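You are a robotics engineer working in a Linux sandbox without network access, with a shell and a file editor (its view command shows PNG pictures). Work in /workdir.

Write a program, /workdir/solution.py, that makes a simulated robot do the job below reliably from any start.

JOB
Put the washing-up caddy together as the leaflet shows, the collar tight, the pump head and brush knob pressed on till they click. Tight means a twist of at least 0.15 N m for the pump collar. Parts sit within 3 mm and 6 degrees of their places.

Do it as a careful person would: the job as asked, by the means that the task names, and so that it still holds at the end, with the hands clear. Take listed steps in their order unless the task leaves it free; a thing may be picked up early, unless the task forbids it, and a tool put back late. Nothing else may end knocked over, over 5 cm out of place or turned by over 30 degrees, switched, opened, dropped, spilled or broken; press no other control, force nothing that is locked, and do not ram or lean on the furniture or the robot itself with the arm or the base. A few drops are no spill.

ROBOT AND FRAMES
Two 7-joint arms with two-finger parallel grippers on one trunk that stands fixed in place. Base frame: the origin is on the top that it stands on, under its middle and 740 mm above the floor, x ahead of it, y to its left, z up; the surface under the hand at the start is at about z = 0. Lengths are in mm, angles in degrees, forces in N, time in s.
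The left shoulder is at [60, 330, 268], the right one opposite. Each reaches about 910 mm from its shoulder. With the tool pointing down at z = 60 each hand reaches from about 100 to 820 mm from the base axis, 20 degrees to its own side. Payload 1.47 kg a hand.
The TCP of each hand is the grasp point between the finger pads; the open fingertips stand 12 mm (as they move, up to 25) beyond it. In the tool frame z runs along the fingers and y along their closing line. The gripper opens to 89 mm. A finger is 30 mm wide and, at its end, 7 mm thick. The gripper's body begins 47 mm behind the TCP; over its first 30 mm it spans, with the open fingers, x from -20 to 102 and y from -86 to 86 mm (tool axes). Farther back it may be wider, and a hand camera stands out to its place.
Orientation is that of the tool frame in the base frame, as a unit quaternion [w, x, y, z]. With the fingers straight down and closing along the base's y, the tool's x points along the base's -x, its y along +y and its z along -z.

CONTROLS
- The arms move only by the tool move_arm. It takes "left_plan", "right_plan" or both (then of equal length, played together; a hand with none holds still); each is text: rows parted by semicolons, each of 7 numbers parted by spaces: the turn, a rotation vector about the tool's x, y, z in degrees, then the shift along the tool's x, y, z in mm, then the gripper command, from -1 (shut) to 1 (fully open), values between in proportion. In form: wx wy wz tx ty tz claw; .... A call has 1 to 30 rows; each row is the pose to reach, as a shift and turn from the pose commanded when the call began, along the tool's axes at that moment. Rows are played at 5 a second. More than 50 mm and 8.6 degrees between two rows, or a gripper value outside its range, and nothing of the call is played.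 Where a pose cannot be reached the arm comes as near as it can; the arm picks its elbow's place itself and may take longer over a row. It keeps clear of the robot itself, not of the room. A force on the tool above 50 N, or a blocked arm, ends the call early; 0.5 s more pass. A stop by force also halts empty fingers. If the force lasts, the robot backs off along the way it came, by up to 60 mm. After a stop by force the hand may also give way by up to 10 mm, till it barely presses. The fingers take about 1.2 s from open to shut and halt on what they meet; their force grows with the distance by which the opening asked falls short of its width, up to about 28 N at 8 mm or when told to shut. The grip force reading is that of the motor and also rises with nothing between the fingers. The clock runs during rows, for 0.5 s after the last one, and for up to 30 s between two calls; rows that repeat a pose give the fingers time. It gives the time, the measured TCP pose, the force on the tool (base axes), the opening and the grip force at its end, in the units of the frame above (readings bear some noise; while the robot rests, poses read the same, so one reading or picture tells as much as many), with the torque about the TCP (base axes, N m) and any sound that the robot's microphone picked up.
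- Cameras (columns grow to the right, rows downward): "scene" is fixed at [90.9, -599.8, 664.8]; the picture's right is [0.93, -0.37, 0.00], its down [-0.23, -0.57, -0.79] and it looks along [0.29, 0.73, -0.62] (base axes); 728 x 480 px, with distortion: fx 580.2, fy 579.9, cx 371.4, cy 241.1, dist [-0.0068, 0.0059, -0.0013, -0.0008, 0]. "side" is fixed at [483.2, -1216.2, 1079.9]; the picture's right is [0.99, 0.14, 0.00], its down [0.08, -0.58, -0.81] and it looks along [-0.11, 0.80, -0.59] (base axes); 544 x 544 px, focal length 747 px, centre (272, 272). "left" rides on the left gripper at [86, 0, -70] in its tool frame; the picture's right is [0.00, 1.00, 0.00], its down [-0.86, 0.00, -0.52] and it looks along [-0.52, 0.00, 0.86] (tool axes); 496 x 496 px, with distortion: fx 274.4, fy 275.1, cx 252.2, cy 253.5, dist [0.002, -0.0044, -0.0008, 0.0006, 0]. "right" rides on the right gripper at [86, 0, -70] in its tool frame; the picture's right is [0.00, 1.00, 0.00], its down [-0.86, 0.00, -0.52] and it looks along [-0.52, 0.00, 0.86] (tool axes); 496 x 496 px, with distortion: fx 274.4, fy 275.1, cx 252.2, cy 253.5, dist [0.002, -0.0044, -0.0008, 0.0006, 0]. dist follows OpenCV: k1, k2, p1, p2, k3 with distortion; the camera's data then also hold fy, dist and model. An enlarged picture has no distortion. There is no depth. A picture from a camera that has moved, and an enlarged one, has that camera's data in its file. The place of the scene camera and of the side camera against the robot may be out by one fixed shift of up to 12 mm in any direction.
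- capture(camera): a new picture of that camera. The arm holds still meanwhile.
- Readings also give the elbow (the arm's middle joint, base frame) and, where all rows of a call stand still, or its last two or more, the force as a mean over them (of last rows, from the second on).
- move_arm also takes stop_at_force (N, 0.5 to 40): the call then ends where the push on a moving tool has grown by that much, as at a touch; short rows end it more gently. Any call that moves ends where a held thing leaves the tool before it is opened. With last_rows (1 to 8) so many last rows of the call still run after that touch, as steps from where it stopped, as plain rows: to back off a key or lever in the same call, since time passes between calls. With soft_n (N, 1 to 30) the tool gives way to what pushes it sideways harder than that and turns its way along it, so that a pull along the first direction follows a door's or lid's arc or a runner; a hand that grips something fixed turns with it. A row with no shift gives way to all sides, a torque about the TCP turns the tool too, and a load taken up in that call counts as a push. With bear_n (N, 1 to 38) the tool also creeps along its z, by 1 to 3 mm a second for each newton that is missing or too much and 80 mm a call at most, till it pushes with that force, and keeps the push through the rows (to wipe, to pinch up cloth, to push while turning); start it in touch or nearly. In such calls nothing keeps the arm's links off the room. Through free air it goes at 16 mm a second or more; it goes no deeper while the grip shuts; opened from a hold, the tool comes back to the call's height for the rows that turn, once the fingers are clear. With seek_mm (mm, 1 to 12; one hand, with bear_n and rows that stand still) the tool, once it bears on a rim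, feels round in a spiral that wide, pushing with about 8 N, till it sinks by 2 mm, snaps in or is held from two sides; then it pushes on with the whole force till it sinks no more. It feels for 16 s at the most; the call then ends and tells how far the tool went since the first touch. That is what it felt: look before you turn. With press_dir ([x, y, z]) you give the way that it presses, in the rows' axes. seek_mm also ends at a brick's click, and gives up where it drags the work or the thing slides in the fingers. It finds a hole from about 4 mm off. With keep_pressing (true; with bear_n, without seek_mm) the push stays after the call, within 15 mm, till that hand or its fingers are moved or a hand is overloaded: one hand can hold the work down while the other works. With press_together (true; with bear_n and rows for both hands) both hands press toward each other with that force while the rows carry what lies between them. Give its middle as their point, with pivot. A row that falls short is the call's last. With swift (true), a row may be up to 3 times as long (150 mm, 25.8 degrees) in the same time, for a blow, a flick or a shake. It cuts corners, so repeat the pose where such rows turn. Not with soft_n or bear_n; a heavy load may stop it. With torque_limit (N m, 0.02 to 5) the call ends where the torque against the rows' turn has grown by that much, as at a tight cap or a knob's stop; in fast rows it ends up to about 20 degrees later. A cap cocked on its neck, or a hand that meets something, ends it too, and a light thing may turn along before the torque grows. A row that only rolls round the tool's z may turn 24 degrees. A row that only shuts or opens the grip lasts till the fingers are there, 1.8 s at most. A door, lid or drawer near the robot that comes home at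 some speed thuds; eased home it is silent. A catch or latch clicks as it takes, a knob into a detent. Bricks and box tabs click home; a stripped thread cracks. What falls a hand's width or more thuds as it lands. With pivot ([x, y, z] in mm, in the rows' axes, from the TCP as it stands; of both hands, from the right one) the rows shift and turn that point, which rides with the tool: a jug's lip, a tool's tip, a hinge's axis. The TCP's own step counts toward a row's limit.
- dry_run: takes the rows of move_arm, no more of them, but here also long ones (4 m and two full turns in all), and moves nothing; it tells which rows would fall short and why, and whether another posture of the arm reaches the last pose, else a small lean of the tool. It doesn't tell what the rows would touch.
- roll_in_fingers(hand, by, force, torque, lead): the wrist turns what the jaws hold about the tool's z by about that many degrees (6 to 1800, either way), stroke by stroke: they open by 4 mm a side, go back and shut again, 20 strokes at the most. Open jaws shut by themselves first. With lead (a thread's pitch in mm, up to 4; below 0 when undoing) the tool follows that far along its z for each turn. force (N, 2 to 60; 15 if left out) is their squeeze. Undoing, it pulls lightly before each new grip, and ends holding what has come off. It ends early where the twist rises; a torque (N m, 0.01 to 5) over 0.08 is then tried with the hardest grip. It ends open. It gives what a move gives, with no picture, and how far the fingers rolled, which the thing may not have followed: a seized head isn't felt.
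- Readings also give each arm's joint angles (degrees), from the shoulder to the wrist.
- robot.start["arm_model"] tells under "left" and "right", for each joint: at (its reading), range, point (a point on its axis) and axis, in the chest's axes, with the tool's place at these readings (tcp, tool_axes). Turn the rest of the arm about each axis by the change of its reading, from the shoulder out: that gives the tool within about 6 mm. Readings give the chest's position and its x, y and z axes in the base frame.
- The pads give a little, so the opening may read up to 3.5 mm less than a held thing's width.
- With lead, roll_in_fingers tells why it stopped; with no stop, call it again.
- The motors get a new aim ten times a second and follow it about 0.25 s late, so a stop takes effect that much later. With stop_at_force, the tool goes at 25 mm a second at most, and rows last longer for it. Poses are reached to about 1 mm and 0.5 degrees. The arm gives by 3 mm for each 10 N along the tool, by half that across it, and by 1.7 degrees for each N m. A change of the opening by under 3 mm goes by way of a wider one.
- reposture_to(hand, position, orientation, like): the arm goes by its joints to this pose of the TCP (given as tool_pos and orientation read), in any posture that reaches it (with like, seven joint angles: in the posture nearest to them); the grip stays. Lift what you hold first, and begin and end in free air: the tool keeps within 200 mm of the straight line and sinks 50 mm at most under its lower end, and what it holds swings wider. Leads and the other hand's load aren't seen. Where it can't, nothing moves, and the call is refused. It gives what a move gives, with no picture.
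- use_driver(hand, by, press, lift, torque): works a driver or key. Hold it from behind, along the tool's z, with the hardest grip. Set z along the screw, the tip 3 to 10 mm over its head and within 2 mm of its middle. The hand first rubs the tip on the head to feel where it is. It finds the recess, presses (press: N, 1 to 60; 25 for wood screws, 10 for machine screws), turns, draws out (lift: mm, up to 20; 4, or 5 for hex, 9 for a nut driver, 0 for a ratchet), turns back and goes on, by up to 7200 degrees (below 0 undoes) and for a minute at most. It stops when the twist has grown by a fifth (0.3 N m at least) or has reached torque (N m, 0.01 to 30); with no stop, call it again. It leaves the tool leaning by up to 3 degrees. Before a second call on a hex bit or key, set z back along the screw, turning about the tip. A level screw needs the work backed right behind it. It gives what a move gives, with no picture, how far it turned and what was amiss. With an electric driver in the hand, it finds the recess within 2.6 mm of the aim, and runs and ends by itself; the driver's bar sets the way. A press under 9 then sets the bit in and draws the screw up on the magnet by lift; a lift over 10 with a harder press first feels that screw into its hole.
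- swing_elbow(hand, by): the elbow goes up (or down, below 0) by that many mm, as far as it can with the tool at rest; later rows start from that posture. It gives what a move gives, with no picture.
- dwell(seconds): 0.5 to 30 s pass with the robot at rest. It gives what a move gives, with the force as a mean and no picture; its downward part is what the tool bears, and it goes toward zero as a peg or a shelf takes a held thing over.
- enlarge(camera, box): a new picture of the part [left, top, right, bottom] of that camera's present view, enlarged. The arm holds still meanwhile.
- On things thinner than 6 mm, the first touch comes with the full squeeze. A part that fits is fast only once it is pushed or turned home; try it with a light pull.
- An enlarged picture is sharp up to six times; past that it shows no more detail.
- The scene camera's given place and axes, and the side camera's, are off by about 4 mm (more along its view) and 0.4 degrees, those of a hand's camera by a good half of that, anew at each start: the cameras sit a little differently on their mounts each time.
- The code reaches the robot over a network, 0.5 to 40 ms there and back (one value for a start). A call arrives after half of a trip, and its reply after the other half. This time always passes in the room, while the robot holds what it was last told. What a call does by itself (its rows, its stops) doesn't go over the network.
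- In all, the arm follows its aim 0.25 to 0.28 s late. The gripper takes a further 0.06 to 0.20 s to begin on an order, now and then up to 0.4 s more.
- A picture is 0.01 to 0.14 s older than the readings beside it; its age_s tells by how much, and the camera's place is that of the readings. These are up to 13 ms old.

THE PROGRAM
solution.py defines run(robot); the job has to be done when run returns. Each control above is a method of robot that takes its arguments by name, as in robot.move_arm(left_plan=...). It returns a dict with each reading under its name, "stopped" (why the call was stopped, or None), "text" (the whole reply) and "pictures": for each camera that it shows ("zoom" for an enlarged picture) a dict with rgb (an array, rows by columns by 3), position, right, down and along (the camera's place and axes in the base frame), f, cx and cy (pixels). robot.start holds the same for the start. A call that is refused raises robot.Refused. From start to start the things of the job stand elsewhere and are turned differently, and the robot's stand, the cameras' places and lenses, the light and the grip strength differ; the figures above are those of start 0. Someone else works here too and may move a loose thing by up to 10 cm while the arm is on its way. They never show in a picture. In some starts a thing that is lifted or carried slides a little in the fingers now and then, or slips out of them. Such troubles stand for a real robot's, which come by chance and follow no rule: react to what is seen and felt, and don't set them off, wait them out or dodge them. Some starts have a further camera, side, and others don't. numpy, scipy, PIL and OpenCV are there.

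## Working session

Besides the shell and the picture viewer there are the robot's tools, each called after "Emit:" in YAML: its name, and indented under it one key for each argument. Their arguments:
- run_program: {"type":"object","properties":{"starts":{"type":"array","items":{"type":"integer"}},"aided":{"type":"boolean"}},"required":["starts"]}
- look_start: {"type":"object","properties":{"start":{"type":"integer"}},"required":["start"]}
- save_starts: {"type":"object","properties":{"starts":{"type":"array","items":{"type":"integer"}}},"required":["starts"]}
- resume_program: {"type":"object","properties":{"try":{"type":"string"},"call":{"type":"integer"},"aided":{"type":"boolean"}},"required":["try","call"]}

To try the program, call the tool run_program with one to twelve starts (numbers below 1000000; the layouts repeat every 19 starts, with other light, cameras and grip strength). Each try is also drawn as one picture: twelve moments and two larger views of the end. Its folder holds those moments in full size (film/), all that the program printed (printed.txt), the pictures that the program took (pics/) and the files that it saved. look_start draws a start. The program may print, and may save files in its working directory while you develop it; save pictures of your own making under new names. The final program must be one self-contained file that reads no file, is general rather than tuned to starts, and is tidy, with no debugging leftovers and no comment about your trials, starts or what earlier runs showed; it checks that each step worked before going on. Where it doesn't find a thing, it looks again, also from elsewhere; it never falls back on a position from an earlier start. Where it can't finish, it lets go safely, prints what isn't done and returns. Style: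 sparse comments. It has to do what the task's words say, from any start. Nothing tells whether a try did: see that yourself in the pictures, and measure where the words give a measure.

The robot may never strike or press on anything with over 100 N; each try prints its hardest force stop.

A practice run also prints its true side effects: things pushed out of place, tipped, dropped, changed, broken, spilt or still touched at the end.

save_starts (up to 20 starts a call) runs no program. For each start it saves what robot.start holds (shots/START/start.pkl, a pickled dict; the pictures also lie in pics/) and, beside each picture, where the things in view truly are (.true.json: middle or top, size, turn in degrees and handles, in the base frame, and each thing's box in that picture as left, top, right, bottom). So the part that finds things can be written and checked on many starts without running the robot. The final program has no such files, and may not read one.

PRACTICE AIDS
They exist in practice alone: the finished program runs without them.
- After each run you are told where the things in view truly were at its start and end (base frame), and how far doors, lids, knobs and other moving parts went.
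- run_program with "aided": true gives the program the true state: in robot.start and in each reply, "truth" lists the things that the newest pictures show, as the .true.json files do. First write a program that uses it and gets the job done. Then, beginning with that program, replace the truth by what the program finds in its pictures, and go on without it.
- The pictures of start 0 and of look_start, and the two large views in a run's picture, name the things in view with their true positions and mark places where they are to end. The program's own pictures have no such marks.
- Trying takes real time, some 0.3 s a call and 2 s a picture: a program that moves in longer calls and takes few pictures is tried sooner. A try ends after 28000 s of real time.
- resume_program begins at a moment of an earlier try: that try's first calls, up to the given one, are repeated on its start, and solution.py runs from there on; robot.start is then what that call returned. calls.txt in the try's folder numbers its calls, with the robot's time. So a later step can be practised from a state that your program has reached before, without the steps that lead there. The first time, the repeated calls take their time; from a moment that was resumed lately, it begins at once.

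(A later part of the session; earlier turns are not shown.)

View /workdir/v/n.png

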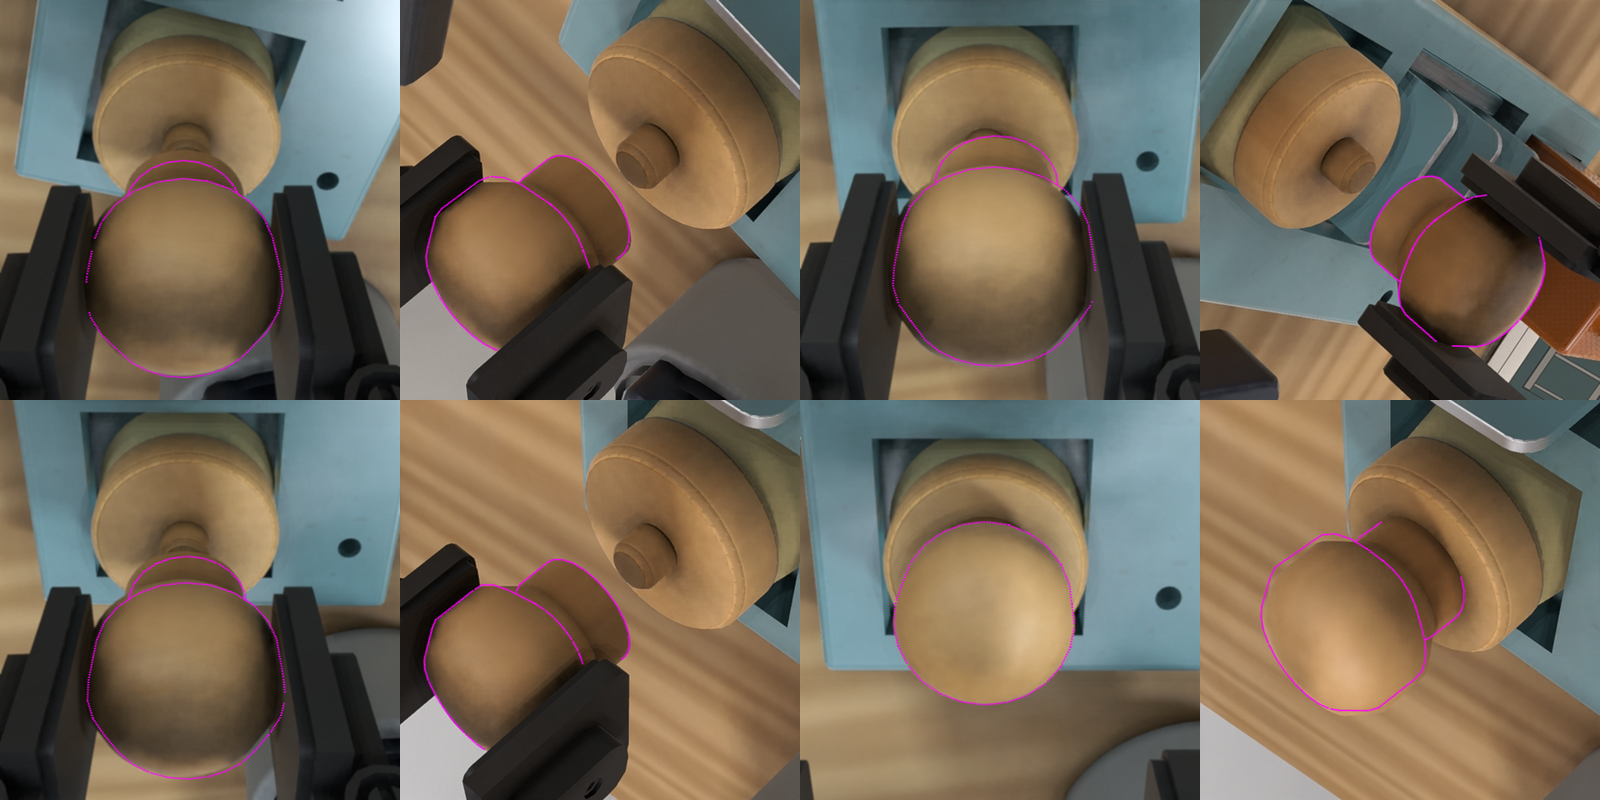

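```bash
cd /workdir; ls; wc -l src/*.py; cat src/10_geom.py src/20_kin.py src/25_solid.py
```

```text
build.sh
dev
last.sh
mont.py
pics
runs
shots
solution.py
src
start0
v
   124 src/10_geom.py
    85 src/20_kin.py
   126 src/25_solid.py
    99 src/30_mesh.py
   139 src/40_things.py
   255 src/50_vision.py
   162 src/55_scene.py
   297 src/60_arm.py
   212 src/65_plan.py
   190 src/70_rig.py
   352 src/80_job.py
  2041 total
import collections
import functools
import itertools

import cv2
import numpy as np
from scipy import ndimage
from scipy.optimize import least_squares
from scipy.sparse.csgraph import dijkstra
from scipy.spatial.transform import Rotation

X, Y, Z = np.eye(3)
HANDS = ('left', 'right')


# ---------------------------------------------------------------- geometry

def dot(a, b):
    return np.einsum('...i,...i', a, b)


def cross(a, b):
    a, b = np.asarray(a), np.asarray(b)
    return a.take([1, 2, 0], -1) * b.take([2, 0, 1], -1) - a.take([2, 0, 1], -1) * b.take([1, 2, 0], -1)


def length(v):
    return np.sqrt(dot(v, v))


def unit(v):
    v = np.asarray(v, float)
    return v / (length(v)[..., None] + 1e-12)


def rot(axis, degrees):
    """Rotation matrices about one axis, for one angle or an array of them."""
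    a = np.radians(np.asarray(degrees, float))[..., None, None]
    k = cross(np.eye(3), unit(axis))
    return np.eye(3) + np.sin(a) * k + (1 - np.cos(a)) * (k @ k)


def rotvec(R):
    return Rotation.from_matrix(R).as_rotvec(degrees=True)


def from_rotvec(w):
    return Rotation.from_rotvec(w, degrees=True).as_matrix()


def pose(p=(0, 0, 0), R=np.eye(3)):
    p, R = np.asarray(p, float), np.asarray(R, float)
    T = np.zeros(np.broadcast_shapes(p.shape[:-1], R.shape[:-2]) + (4, 4))
    T[..., :3, :3], T[..., :3, 3], T[..., 3, 3] = R, p, 1
    return T


def turn(axis, degrees):
    return pose(R=rot(axis, degrees))


def inv(T):
    R = np.swapaxes(T[..., :3, :3], -1, -2)
    return pose(-(R @ T[..., :3, 3:])[..., 0], R)


def apply(T, points):
    return np.asarray(points, float) @ np.swapaxes(T[..., :3, :3], -1, -2) + (
        T[..., None, :3, 3] if T.ndim > 2 else T[:3, 3])


def shifted(T, v):
    return pose(T[..., :3, 3] + v, T[..., :3, :3])


def angle(a, b):
    return np.degrees(np.arccos(np.clip(np.sum(unit(a) * unit(b), -1), -1, 1)))


def wrap(degrees, period=360):
    return (degrees + period / 2) % period - period / 2


def heading(v):
    return np.degrees(np.arctan2(v[1], v[0]))


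def align(a, b):
    """The smallest rotation that takes direction a to direction b."""
    axis = cross(a, b)
    if length(axis) < 1e-9:
        axis = cross(a, [0.6, 0.64, 0.48])
    return rot(axis, angle(a, b))


def gap(A, B):
    """Distance and angle between two poses."""
    return length(A[:3, 3] - B[:3, 3]), length(rotvec(A[:3, :3].T @ B[:3, :3]))


def between(A, B, s):
    return pose(A[:3, 3] + s * (B[:3, 3] - A[:3, 3]), A[:3, :3] @ from_rotvec(s * rotvec(A[:3, :3].T @ B[:3, :3])))


def about(point, R):
    """Turns about a point."""
    return pose(point - R @ point, R)


def lattice(*axes):
    return np.stack(np.meshgrid(*axes, indexing='ij'), -1).reshape(-1, len(axes))


def steps(half, step):
    return np.arange(-int(half / step), int(half / step) + 1) * step


def orthonormal(R):
    u, _, vt = np.linalg.svd(R)
    return u @ vt


DOWN = np.diag([-1.0, 1.0, -1.0])
CAMERA = pose([85.8, 0, -70.6], from_rotvec([-24.4, -24.4, 87.6]))


# ---------------------------------------------------------------- kinematics

def swing(axis, a, b):
    """The turn about axis that brings a nearest to b."""
    along = (a @ axis) * (b @ axis)
    return np.degrees(np.arctan2(cross(a, b) @ axis, np.sum(a * b, -1) - along))


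def swing_twice(u, v, a, b, sign):
    """Turns about the square axes u and v (v first) that take a to b, and where they exist."""
    a, b = unit(a), unit(b)
    rest = 1 - (b @ u) ** 2 - (a @ v) ** 2
    c = (b @ u)[..., None] * u + (a @ v)[..., None] * v + (sign * np.sqrt(np.abs(rest)))[..., None] * cross(u, v)
    return swing(u, c, b), swing(v, a, c), rest > 0


class Chain:
    """One arm as seven screw axes in the base frame."""

    def __init__(self, model, chest):
        self.zero = np.array(model['at'], float)
        self.low, self.high = np.array(model['range'], float).T
        self.points = apply(chest, model['point'])
        self.axes = unit(np.array(model['axis']) @ chest[:3, :3].T)
        self.tool = chest @ pose(model['tcp'], orthonormal(np.array(model['tool_axes']).T))
        self.shoulder, self.elbow, self.wrist = self.points[[1, 3, 5]]
        self.twists = pose(cross(self.points, self.axes), cross(np.eye(3), self.axes[:, None])) - np.diag([0, 0, 0, 1])

    def joint(self, i, change):
        a = np.radians(change)[..., None, None]
        return np.eye(4) + np.sin(a) * self.twists[i] + (1 - np.cos(a)) * (self.twists[i] @ self.twists[i])

    def links(self, q):
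        turns = self.joint(slice(7), np.asarray(q, float) - self.zero)
        return list(itertools.accumulate(np.moveaxis(turns, -3, 0), np.matmul))

    def forward(self, q):
        return self.links(q)[-1] @ self.tool

    def jacobian(self, q):
        """The tool's pose, and how it changes with each joint."""
        links = np.stack(self.links(q), -3)
        tool = links[..., 6, :, :] @ self.tool
        axes = dot(links[..., :3, :3], self.axes[:, None])
        points = dot(links[..., :3, :3], self.points[:, None]) + links[..., :3, 3]
        shift = np.radians(cross(axes, tool[..., None, :3, 3] - points))
        return tool, np.swapaxes(np.concatenate([shift, axes], -1), -1, -2)

    def postures(self, T, step=5.0):
        """All postures that reach T, sampled along the last joint."""
        last = np.repeat(np.arange(self.low[6] + 2, self.high[6], step) - self.zero[6], 4)
        wrist_sign, shoulder_sign = np.resize([1, -1], len(last)), np.resize([1, 1, -1, -1], len(last))
        A = T @ inv(self.tool) @ self.joint(6, -last)
        reach = length(apply(A, [self.wrist])[:, 0] - self.shoulder)
        axis = self.axes[3]
        upper, fore = self.shoulder - self.elbow, self.wrist - self.elbow
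        cos = (upper @ upper + fore @ fore - reach ** 2) / (2 * length(upper) * length(fore))
        now = swing(axis, upper, fore)
        d4 = np.sign(now) * np.degrees(np.arccos(np.clip(cos, -1, 1))) - now
        a = apply(inv(A), [self.shoulder])[:, 0] - self.wrist
        b = apply(self.joint(3, -d4), [self.shoulder])[:, 0] - self.wrist
        d5, d6, ok = swing_twice(self.axes[4], self.axes[5], a, b, wrist_sign)
        R = A[:, :3, :3] @ np.swapaxes(rot(axis, d4) @ rot(self.axes[4], d5) @ rot(self.axes[5], d6), 1, 2)
        d1, d2, ok2 = swing_twice(self.axes[0], self.axes[1], np.tile(self.axes[2], (len(last), 1)),
                                  R @ self.axes[2], shoulder_sign)
        R = np.swapaxes(rot(self.axes[0], d1) @ rot(self.axes[1], d2), 1, 2) @ R
        d3 = swing(self.axes[2], axis, R @ axis)
        middle = (self.low + self.high) / 2
        q = middle + wrap(np.stack([d1, d2, d3, d4, d5, d6, last], 1) + self.zero - middle)
        return q[ok & ok2 & (np.abs(cos) < 1) & (self.margin(q) > 0)]

    def margin(self, q):
        return np.minimum(q - self.low, self.high - q).min(-1)

    def follow(self, q, T, steps=4):
        """The postures that the least joint motion leads to when the tool goes straight to T."""
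        q = np.array(q, float)
        for left in list(range(steps, 0, -1)) + [1]:
            now, J = self.jacobian(q)
            error = np.concatenate([(T - now)[..., :3, 3], rotvec((T @ inv(now))[..., :3, :3])], -1) / left
            Jt = np.swapaxes(J, -1, -2)
            q = q + (Jt @ np.linalg.solve(J @ Jt + 1e-3 * np.eye(6), error[..., None]))[..., 0]
        return q


# ---------------------------------------------------------------- collision shapes

class Solids:
    """Convex pieces, each a box swept by a disc in its xy plane and by a ball."""

    def __init__(self, frames=np.zeros((0, 4, 4)), sizes=()):
        self.frames, self.sizes = np.asarray(frames, float), np.reshape(sizes, (-1, 5)).astype(float)
        self.half = self.sizes[:, :3] + self.sizes[:, 3:4] * [1, 1, 0] + self.sizes[:, 4:]

    def __add__(self, other):
        lead = np.broadcast_shapes(self.frames.shape[:-3], other.frames.shape[:-3])
        frames = [np.broadcast_to(s.frames, lead + s.frames.shape[-3:]) for s in (self, other)]
        return Solids(np.concatenate(frames, -3), np.vstack([self.sizes, other.sizes]))

    def at(self, T):
        return Solids(T[..., None, :, :] @ self.frames, self.sizes)

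    def grown(self, by):
        return Solids(self.frames, self.sizes + [0, 0, 0, 0, by])

    def clearance(self, other, limit=40.0):
        """A lower bound of the distance to the other solids, for each placing of these."""
        lead = self.frames.shape[:-3]
        if not self.frames.size or not other.frames.size:
            return np.full(lead, float(limit))
        mine = self.frames.reshape(-1, len(self.sizes), 4, 4)
        local = np.moveaxis(apply(inv(other.frames), mine[..., :3, 3].reshape(-1, 3)), 0, 1)
        far = length(np.maximum(np.abs(local) - other.half, 0)).reshape(len(mine), -1, len(other.sizes))
        k, i, j = np.nonzero(far < length(self.half)[:, None] + limit)
        result = np.full(len(mine), float(limit))
        np.minimum.at(result, k, separation(inv(other.frames)[j] @ mine[k, i], self.sizes[i], other.sizes[j]))
        return result.reshape(lead)

    def hides(self, eye, points):
        """Which of the points are out of sight from eye; the camera's own housing does not count."""
        back = inv(self.frames)
        start = apply(back, [eye])
        run = apply(back, points) - start + 1e-9
        a, b = (-self.half[:, None] - start) / run, (self.half[:, None] - start) / run
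        enter = np.maximum(np.minimum(a, b).max(2), 30 / length(points - eye))
        leave = np.minimum(np.maximum(a, b).min(2), 1)
        i, j = np.nonzero(enter < leave)
        share = enter[i, j, None] + (leave - enter)[i, j, None] * np.linspace(0, 1, 7)
        out = np.maximum(np.abs(start[i] + share[..., None] * run[i, j, None]) - self.sizes[i, None, :3], 0)
        across = np.maximum(np.hypot(out[..., 0], out[..., 1]) - self.sizes[i, 3:4], 0)
        hidden = np.zeros(len(points), bool)
        hidden[j[(np.hypot(across, out[..., 2]) <= self.sizes[i, 4:] + 1e-6).any(1)]] = True
        return hidden


def separation(T, a, b):
    """The widest gap along a few axes between pieces a, placed at T, and pieces b at the origin."""
    R, p = T[:, :3, :3], T[:, :3, 3]
    own = np.swapaxes(R, 1, 2)
    near = p
    for _ in range(3):
        far = np.clip(near, -b[:, :3], b[:, :3])
        near = p + np.einsum('nij,nj->ni', R, np.clip(np.einsum('nij,nj->ni', own, far - p), -a[:, :3], a[:, :3]))
    link = near - far
    round_a = link - own[:, 2] * np.sum(link * own[:, 2], 1, keepdims=True)
    axes = unit(np.concatenate([own, np.broadcast_to(np.eye(3), own.shape),
                                cross(own[:, :, None], np.eye(3)).reshape(-1, 9, 3),
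                                np.stack([link, link * [1, 1, 0], round_a], 1)], 1) + 1e-9)
    width = 0
    for n, size in ((np.abs(axes @ R), a), (np.abs(axes), b)):
        width = width + (n @ size[:, :3, None])[..., 0] + np.hypot(n[..., 0], n[..., 1]) * size[:, 3:4] + size[:, 4:]
    return (np.abs(axes @ p[..., None])[..., 0] - width).max(1)


def box(low, high, corner=0.0):
    half = np.abs(np.subtract(high, low)) / 2
    return Solids([pose(np.add(low, high) / 2)], [*(half - [corner, corner, 0]), corner, 0])


def drum(radius, low, high):
    return box([-radius, -radius, low], [radius, radius, high], radius)


def rod(a, b, radius):
    run = np.subtract(b, a)
    return Solids([pose(np.add(a, b) / 2, align(Z, run))], [0, 0, length(run) / 2, 0, radius])


def joined(solids):
    return sum(solids, Solids())


def tip_reach(opening):
    """How far the fingertips stand beyond the TCP."""
    return np.sqrt(55 ** 2 - (opening / 2 - 9) ** 2) - 30


@functools.lru_cache(None)
def finger_solids(opening):
    y, tip = opening / 2, tip_reach(opening)
    one = box([-15, y, tip - 42], [15, y + 7, tip]) + box([-10, y + 1, tip - 45], [10, y + 13, tip - 6])
    return one + one.at(turn(Z, 180))


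@functools.lru_cache(None)
def palm_solids(opening):
    y, tip = opening / 2, tip_reach(opening)
    links = (box([-16, y + 3, tip - 56], [16, y + 20, tip - 36]) + box([-14, y - 2, -75], [14, y + 33, tip - 50])
             + box([-12, 30, -100], [12, 54 + 0.74 * y, -40 - 0.35 * y]))
    return (links + links.at(turn(Z, 180)) + box([-21, -45, -100], [28, 45, -46], 8)
            + box([-37, -51, -152], [38, 51, -90], 22) + box([-57, -18, -119], [-30, 18, -78])
            + box([-15, -15, -30], [15, 15, 0]).at(CAMERA) + rod([90, 0, -85], [37, 0, -120], 9)
            + box([-39, -54, -182], [39, 54, -150], 30))


def hand_solids(opening):
    return finger_solids(round(opening)) + palm_solids(round(opening))


def link_solids(chain):
    """Solids for the links that follow some of the joints, as they stand at the chain's zero."""
    point, axis = chain.points, chain.axes
    fore, down = axis[4] * np.sign(axis[4] @ (point[5] - point[3])), chain.tool[:3, 2]
    return {1: rod(point[1] - 60 * axis[1], point[1] + 60 * axis[1], 60) + rod(point[1], point[2], 62),
            3: rod(point[3] - 55 * axis[3], point[3] + 55 * axis[3], 62) + rod(point[3], point[5] - 240 * fore, 60),
            4: rod(point[5] - 260 * fore, point[5] - 150 * fore, 48)
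            + rod(point[5] - 150 * fore - 15 * axis[5], point[5] - 55 * axis[5], 46)
            + rod(point[5] - 55 * axis[5], point[5] + 10 * axis[5], 44),
            5: rod(point[6] - 65 * down, point[6] - 110 * down, 42) + rod(point[5], point[6] - 90 * down, 42)}
```

```bash
cd /workdir; cat src/30_mesh.py src/40_things.py
```

```text
# ---------------------------------------------------------------- shapes

def loft(rings, bottom=True, top=True):
    """Triangles through rings of equally many points, listed from bottom to top, anticlockwise."""
    rings = np.asarray(rings, float)
    n, m = rings.shape[:2]
    i, j = np.meshgrid(np.arange(n - 1), np.arange(m), indexing='ij')
    a, b = (i * m + j).ravel(), (i * m + (j + 1) % m).ravel()
    k = np.arange(1, m - 1)
    faces = [np.stack([a, b, b + m], 1), np.stack([a, b + m, a + m], 1)]
    faces += bottom * [np.stack([0 * k, k + 1, k], 1)] + top * [np.stack([0 * k, k, k + 1], 1) + (n - 1) * m]
    return rings.reshape(-1, 3)[np.concatenate(faces)]


def lathe(profile, closed=True, sides=24):
    a = np.arange(sides) * 2 * np.pi / sides
    k = 2 / (1 + np.cos(np.pi / sides))
    return loft([np.stack([k * r * np.cos(a), k * r * np.sin(a), z + 0 * a], 1) for r, z in profile], closed, closed)


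def outline(half_x, half_y, corner, z):
    a = np.radians([0, 30, 60, 90]) if corner else np.zeros(1)
    return np.concatenate([np.stack([sx * (half_x - corner) + corner * np.cos(a + k * np.pi / 2),
                                     sy * (half_y - corner) + corner * np.sin(a + k * np.pi / 2), z + 0 * a], 1)
                           for k, (sx, sy) in enumerate([(1, 1), (-1, 1), (-1, -1), (1, -1)])])


def block(low, high, corner=0.0, edge=0.0, top=True):
    """A box with rounded upright edges (corner) and rounded top and bottom edges (edge)."""
    middle, half = np.add(low, high) / 2, np.subtract(high, low) / 2
    a = np.radians([0, 30, 60, 90]) if edge else np.zeros(1)
    levels = list(zip(edge * (1 - np.sin(a)), half[2] - edge * (1 - np.cos(a))))
    levels = [(inset, -z) for inset, z in levels] + levels[::-1]
    return middle + loft([outline(half[0] - inset, half[1] - inset, corner and max(corner - inset, 0.05), z)
                          for inset, z in levels], top=top)


def tube(path, radius, sides=12):
    """A round bar along a path in the yz plane."""
    path = np.asarray(path, float)
    legs = unit(np.diff(path, axis=0))
    across = cross(unit(np.vstack([legs[:1], legs]) + np.vstack([legs, legs[-1:]])), X)
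    a = np.arange(sides)[:, None] * 2 * np.pi / sides
    return loft([p + radius * (np.cos(a) * X + np.sin(a) * n) for p, n in zip(path, across)])


class Mesh:
    """Triangles, and the edges among them that show in a picture: creases and outlines."""

    def __init__(self, *pieces, marks=(), crease=40):
        triangles = np.concatenate(pieces)
        self.vertices, faces = np.unique(np.round(triangles.reshape(-1, 3), 4), axis=0, return_inverse=True)
        self.faces = faces.reshape(-1, 3)
        self.normals = unit(cross(triangles[:, 1] - triangles[:, 0], triangles[:, 2] - triangles[:, 0]))
        self.planes = dot(self.normals, triangles[:, 0])
        pairs = np.sort(self.faces[:, [[0, 1], [1, 2], [2, 0]]].reshape(-1, 2), 1)
        order = np.lexsort(pairs.T)
        same = np.flatnonzero((pairs[order[1:]] == pairs[order[:-1]]).all(1))
        sides = np.stack([order[same], order[same + 1]], 1) // 3
        bend = angle(self.normals[sides[:, 0]], self.normals[sides[:, 1]])
        self.edges = self.vertices[pairs[order[same]][bend > 1]]
        self.sides, self.sharp = sides[bend > 1], bend[bend > 1] > crease
        self.marks = np.concatenate([np.stack([m, np.roll(m, -1, 0)], 1) for m in marks] or [np.zeros((0, 2, 3))])
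        self.middle = (self.vertices.min(0) + self.vertices.max(0)) / 2
        self.radius = length(self.vertices - self.middle).max()

    def facing(self, eye):
        return self.normals @ eye > self.planes

    def hides(self, eye, points, slack=0.4):
        """Which of the points lie behind this shape, seen from eye."""
        front = self.facing(eye)
        corners = (self.vertices - eye)[self.faces[front]]
        walls = unit(cross(corners[:, [1, 2, 0]], corners)).astype(np.float32)
        ways = unit(points - eye)
        inside = ways.astype(np.float32) @ walls.transpose(1, 2, 0) > -1e-6
        i, j = np.nonzero(inside[0] & inside[1] & inside[2])
        normals = self.normals[front][j]
        under = self.planes[front][j] - dot(points[i], normals)
        hidden = np.zeros(len(points), bool)
        hidden[i[under > slack * np.maximum(-dot(ways[i], normals), 0.25)]] = True
        return hidden

    def contour(self, eye, count):
        """Up to count visible edge points, and their directions."""
        front = self.facing(eye)[self.sides]
        rim = front[:, 0] != front[:, 1]
        shown = rim | self.sharp & front[:, 0]
        edges = np.concatenate([self.edges[shown], self.marks])
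        runs = edges[:, 1] - edges[:, 0]
        lengths = length(cross(runs, unit(edges[:, 0] - eye))) + 1e-9
        ends = np.cumsum(lengths)
        at = (np.arange(count) + 0.5) * ends[-1] / count
        k = np.searchsorted(ends, at)
        points = edges[k, 1] - runs[k] * ((ends[k] - at) / lengths[k])[:, None]
        seen = ~self.hides(eye, points)
        return points[seen], unit(runs[k][seen])


# ---------------------------------------------------------------- things

class Thing:
    """A rigid thing, with z up from its foot.

    period: the turn about z after which it looks the same, 0 if it is round.
    tint: its colour against the table's, as in View.tinted; mark: where that shows, if not at its middle.
    rests: the directions that may point up when it lies still, each with how deep it then sits in its support.
    """

    def __init__(self, name, mesh, solids, period=360, tint=None, mark=None, rests=((Z, 0),)):
        self.name, self.mesh, self.solids, self.period, self.rests = name, mesh, solids, period, rests
        self.tint, self.mark = tint, mesh.middle if mark is None else mark
        self.pose, self.sure = None, False

    @property
    def middle(self):
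        return apply(self.pose, self.mesh.middle)

    @property
    def twins(self):
        return turn(Z, np.arange(0, 360, self.period or 15))

    def nearest_twin(self, T, like):
        R = T[:3, :3].T @ like[:3, :3]
        spin = np.degrees(np.arctan2(R[1, 0] - R[0, 1], R[0, 0] + R[1, 1]))
        return T @ turn(Z, spin - wrap(spin, self.period) if self.period else spin)


class Part(Thing):
    """A thing to be fitted.

    seat: where it belongs, in the base's frame. parent: what it goes into or onto.
    entry: how far it goes in; snug: how much of that is a close fit, if not all.
    holds: lines on it that the pads may take between them, as (width, one end, other end, closing directions).
    handles: the like, good for lifting it but not for fitting it. flat: whether the pads lie on flat faces.
    push: the force that takes it home. thread: how far it is then screwed down.
    """

    def __init__(self, *shape, seat, parent, entry, holds, handles=(), flat=False, snug=None, push=12, thread=0, **looks):
        super().__init__(*shape, **looks)
        self.seat, self.parent, self.entry, self.snug = seat, parent, entry, snug or entry
        self.holds, self.handles, self.flat, self.push, self.thread = holds, handles, flat, push, thread
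        self.clicks = push >= CLICK
        self.fitted = self.fast = False


TEAL, AMBER = (-0.38, -0.32, 0.13, -1.2, 1.0), (0.4, 0.42, 0.36, -1.4, 0.6)
BLACK, BRIGHT = (-0.18, -0.28, 0.13, -3.0, -0.1), (-0.18, -0.27, 0.13, -0.7, 2.0)
CLOTHS = (0.54, -0.22, 0.16, -2.0, 1.0), (-0.01, 0.6, 0.2, -2.0, 1.0)
ROW = -9.3
CLICK = 22


def slab(half_x, half_y, low, high, at=(0, 0)):
    return [at[0] - half_x, at[1] - half_y, low], [at[0] + half_x, at[1] + half_y, high]


def make_base():
    pieces, solids = [block(*slab(117.5, 52, 0, 35), 2, 2, top=False)], Solids()
    for x, half_x, half_y, floor, low, high in ((-80, 26.65, 26.65, 11, -117.5, -47), (0, 41.9, 30.9, 21, -47, 47),
                                                (80, 25.75, 25.75, 23, 47, 117.5)):
        rim = outline((high - low) / 2, 52, 0, 35) + (low + high) / 2 * X
        pieces.append(loft([np.clip(rim, [-115.5, -50, 0], [115.5, 50, 35])]
                           + [outline(half_x, half_y, 0, z) + [x, ROW, 0] for z in (35, floor)], bottom=False))
        solids += (box([low, -52, 0], [high, 52, floor]) + box([low, -52, 0], [x - half_x, 52, 35])
                   + box([x + half_x, -52, 0], [high, 52, 35]) + box([low, -52, 0], [high, ROW - half_y, 35])
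                   + box([low, ROW + half_y, 0], [high, 52, 35]))
    holes = [rot(Z, np.arange(0, 360, 30)) @ [3.2, 0, 35] + [x, 37.7, 0] for x in (-35, 95)]
    return Thing('base', Mesh(*pieces, marks=holes), solids, tint=TEAL)


def make_fixtures():
    easel = np.array([[0, -96, 0], [0, 96, 0], [0, 60, 265]])
    face = box([-210, 0, 0], [210, 30, length(easel[2] - easel[0])]).at(pose(easel[0], align(Z, easel[2] - easel[0])))
    leaflet = Thing('leaflet', Mesh(loft([easel - 210 * X, easel + 210 * X])),
                    face + box([-210, -60, 0], [210, 96, 60]) + box([-210, -10, 0], [210, 96, 145])
                    + box([-210, 60, 0], [210, 96, 265]))
    card, stand, thick = slab(85, 110, 0, 14), slab(19, 19, 14, 48, (40, 55.5)), slab(85, 110, 0, 24)
    return (make_base(), leaflet, Thing('pump packing', Mesh(block(*card), block(*stand)), box(*card) + box(*stand)),
            Thing('rail packing', Mesh(block(*thick)), box(*thick), period=180))


def make_parts(base):
    """The parts in the leaflet's order."""
    body = slab(25.7, 25.7, 0, 82)
    neck = lathe([(11.8, 82), (11.8, 96), (9.1, 96), (8.3, 94.5), (8.3, 82.5)])
    bottle = Part('bottle', Mesh(block(*body, 2.8, 2.8), neck), box(*body, 2.8) + drum(12, 82, 96),
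                  period=90, tint=AMBER, rests=[(Z, 0), (X, 0)], seat=pose([-80, ROW, 11]), parent=base, entry=24,
                  flat=True, holds=[(51.4, 52 * Z, 79 * Z, [Y]), (51.4, 25 * Z, 52 * Z, [Y])])

    profile = [(2.6, 0), (2.6, 54.7), (7.4, 62.4), (7.4, 86), (11, 86), (11, 88.6), (6.05, 88.6), (6.05, 104),
               (3.45, 104), (3.45, 111), (2.3, 112.5)]
    pump = Part('pump', Mesh(lathe(profile)), drum(2.6, 0, 55) + drum(7.4, 55, 86) + drum(11, 86, 88.6)
                + drum(6.05, 88.6, 104) + drum(3.45, 104, 112.5),
                period=0, tint=BLACK, mark=100 * Z, rests=[(Z, 30), ((1, 0, 0.1), 0)], seat=pose([-80, ROW, 21]),
                parent=bottle, entry=86, snug=26, holds=[(12.1, 90 * Z, 104 * Z, [Y]), (14.8, 63 * Z, 84 * Z, [Y])])

    profile = [(6.76, 15), (12.5, 15), (12.5, 1), (13.5, 0), (16.1, 0), (16.1, 17), (6.76, 17), (6.76, 15)]
    collar = Part('collar', Mesh(lathe(profile, closed=False)), drum(16.1, 0, 17),
                  period=0, tint=BLACK, rests=[(Z, 0), (-Z, 0), (X, 0)], seat=pose([-80, ROW, 103]), parent=pump,
                  entry=31, snug=7, push=0, thread=8, holds=[(32.2, 0 * Z, 17 * Z, [Y])])

    profile = [(3.7, 8), (3.7, 1), (4.9, 0), (8.45, 0), (8.45, 8.8), (11, 11.9), (11, 20.8), (8.9, 23)]
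    spout, around = ([9, -3.1, 14.9], [29.7, 3.1, 19.8]), rot(Z, np.arange(15, 360, 30)) @ Y
    head = Part('pump head', Mesh(lathe(profile), block(*spout)), drum(8.45, 0, 10) + drum(11, 10, 23) + box(*spout),
                tint=BLACK, mark=12 * Z, rests=[(Z, 0), (-Z, 0), ((-0.26, 1, 0), 0), ((-0.26, -1, 0), 0)],
                seat=pose([-80, ROW, 125.2]), parent=pump, entry=9, push=CLICK,
                holds=[(22, 11.9 * Z, 20.8 * Z, around), (16.9, 0 * Z, 8.8 * Z, around)],
                handles=[(4.9, [13, 0, 17.3], [29, 0, 17.3], [Z])])

    fins = [([-32.5, -23.8, x - 1.3], [-1, 23.8, x + 1.3], 5.5) for x in (-34, 0, 34)]
    runners = [slab(41, 2.7, 0, 4.8, (0, y)) for y in (-27.3, 27.3)]
    grate = Part('grate', Mesh(*[block(*fin) @ rot(Y, 90).T for fin in fins], *[block(*runner) for runner in runners]),
                 joined([box(*fin).at(turn(Y, 90)) for fin in fins] + [box(*runner) for runner in runners]),
                 period=180, tint=BRIGHT, rests=[(Z, 0), (-Z, 0), ((0, 1, 0.26), 0), ((1, 0, 0.25), 0)],
                 seat=pose([0, ROW, 21]), parent=base, entry=14, flat=True,
                 holds=[(2.6, 12 * Z, 32 * Z, [X]), (2.6, [34, 0, 12], [34, 0, 32], [X, -X]), (70.6, 12 * Z, 32 * Z, [X])])

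    profile = [(25, 0), (22.6, 18), (23.5, 18), (23.5, 28.7), (22.3, 31), (5.95, 31), (5.95, 38.4), (4.9, 40)]
    brush = Part('brush head', Mesh(lathe(profile)),
                 drum(25, 0, 6) + drum(24.2, 6, 11) + drum(23.5, 11, 31) + drum(6, 31, 40),
                 period=0, rests=[(Z, 0), ((1, 0, 0.05), 0), ((0.5, 0, -1), 0), (-Z, 0)], seat=pose([80, ROW, 23]),
                 parent=base, entry=12, holds=[(47, 18 * Z, 29 * Z, [Y])])

    profile = [(13, 0), (13, 8), (11, 12), (18, 17.1), (18, 28.1), (13.9, 34.2), (6, 37)]
    knob = Part('knob', Mesh(lathe(profile), crease=60), drum(13, 0, 11) + drum(18, 11, 32) + drum(14, 32, 37),
                period=0, rests=[(Z, 0), ((1, 0, 0.3), 0), (-Z, 0)], seat=pose([80, ROW, 54]), parent=brush, entry=9,
                push=CLICK, holds=[(36, 17 * Z, 28 * Z, [Y])])

    half = np.array([65 * Y] + [[0, 51.4, 109.1] + rot(X, a) @ Y * 13.6 for a in range(0, 91, 18)])
    bar = np.array([[0, -12, 122.7], [0, 12, 122.7]])
    rail = Part('rail', Mesh(tube(np.vstack([half, half[::-1] * [1, -1, 1]]), 3)),
                rod(*bar * [1, 5, 1], 3) + rod([0, 65, 3], [0, 65, 120], 3) + rod([0, -65, 3], [0, -65, 120], 3),
                period=180, rests=[(Z, 20), (X, 0)], seat=pose([30, 37.7, 12.5], rot(Z, 90)), parent=base, entry=22,
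                holds=[(6, *bar, rot(Y, np.arange(-90, 91, 30)) @ X), (6, [0, 65, 60], [0, 65, 84], [Y, -Y])])
    return [bottle, pump, collar, head, grate, brush, knob, rail]
```

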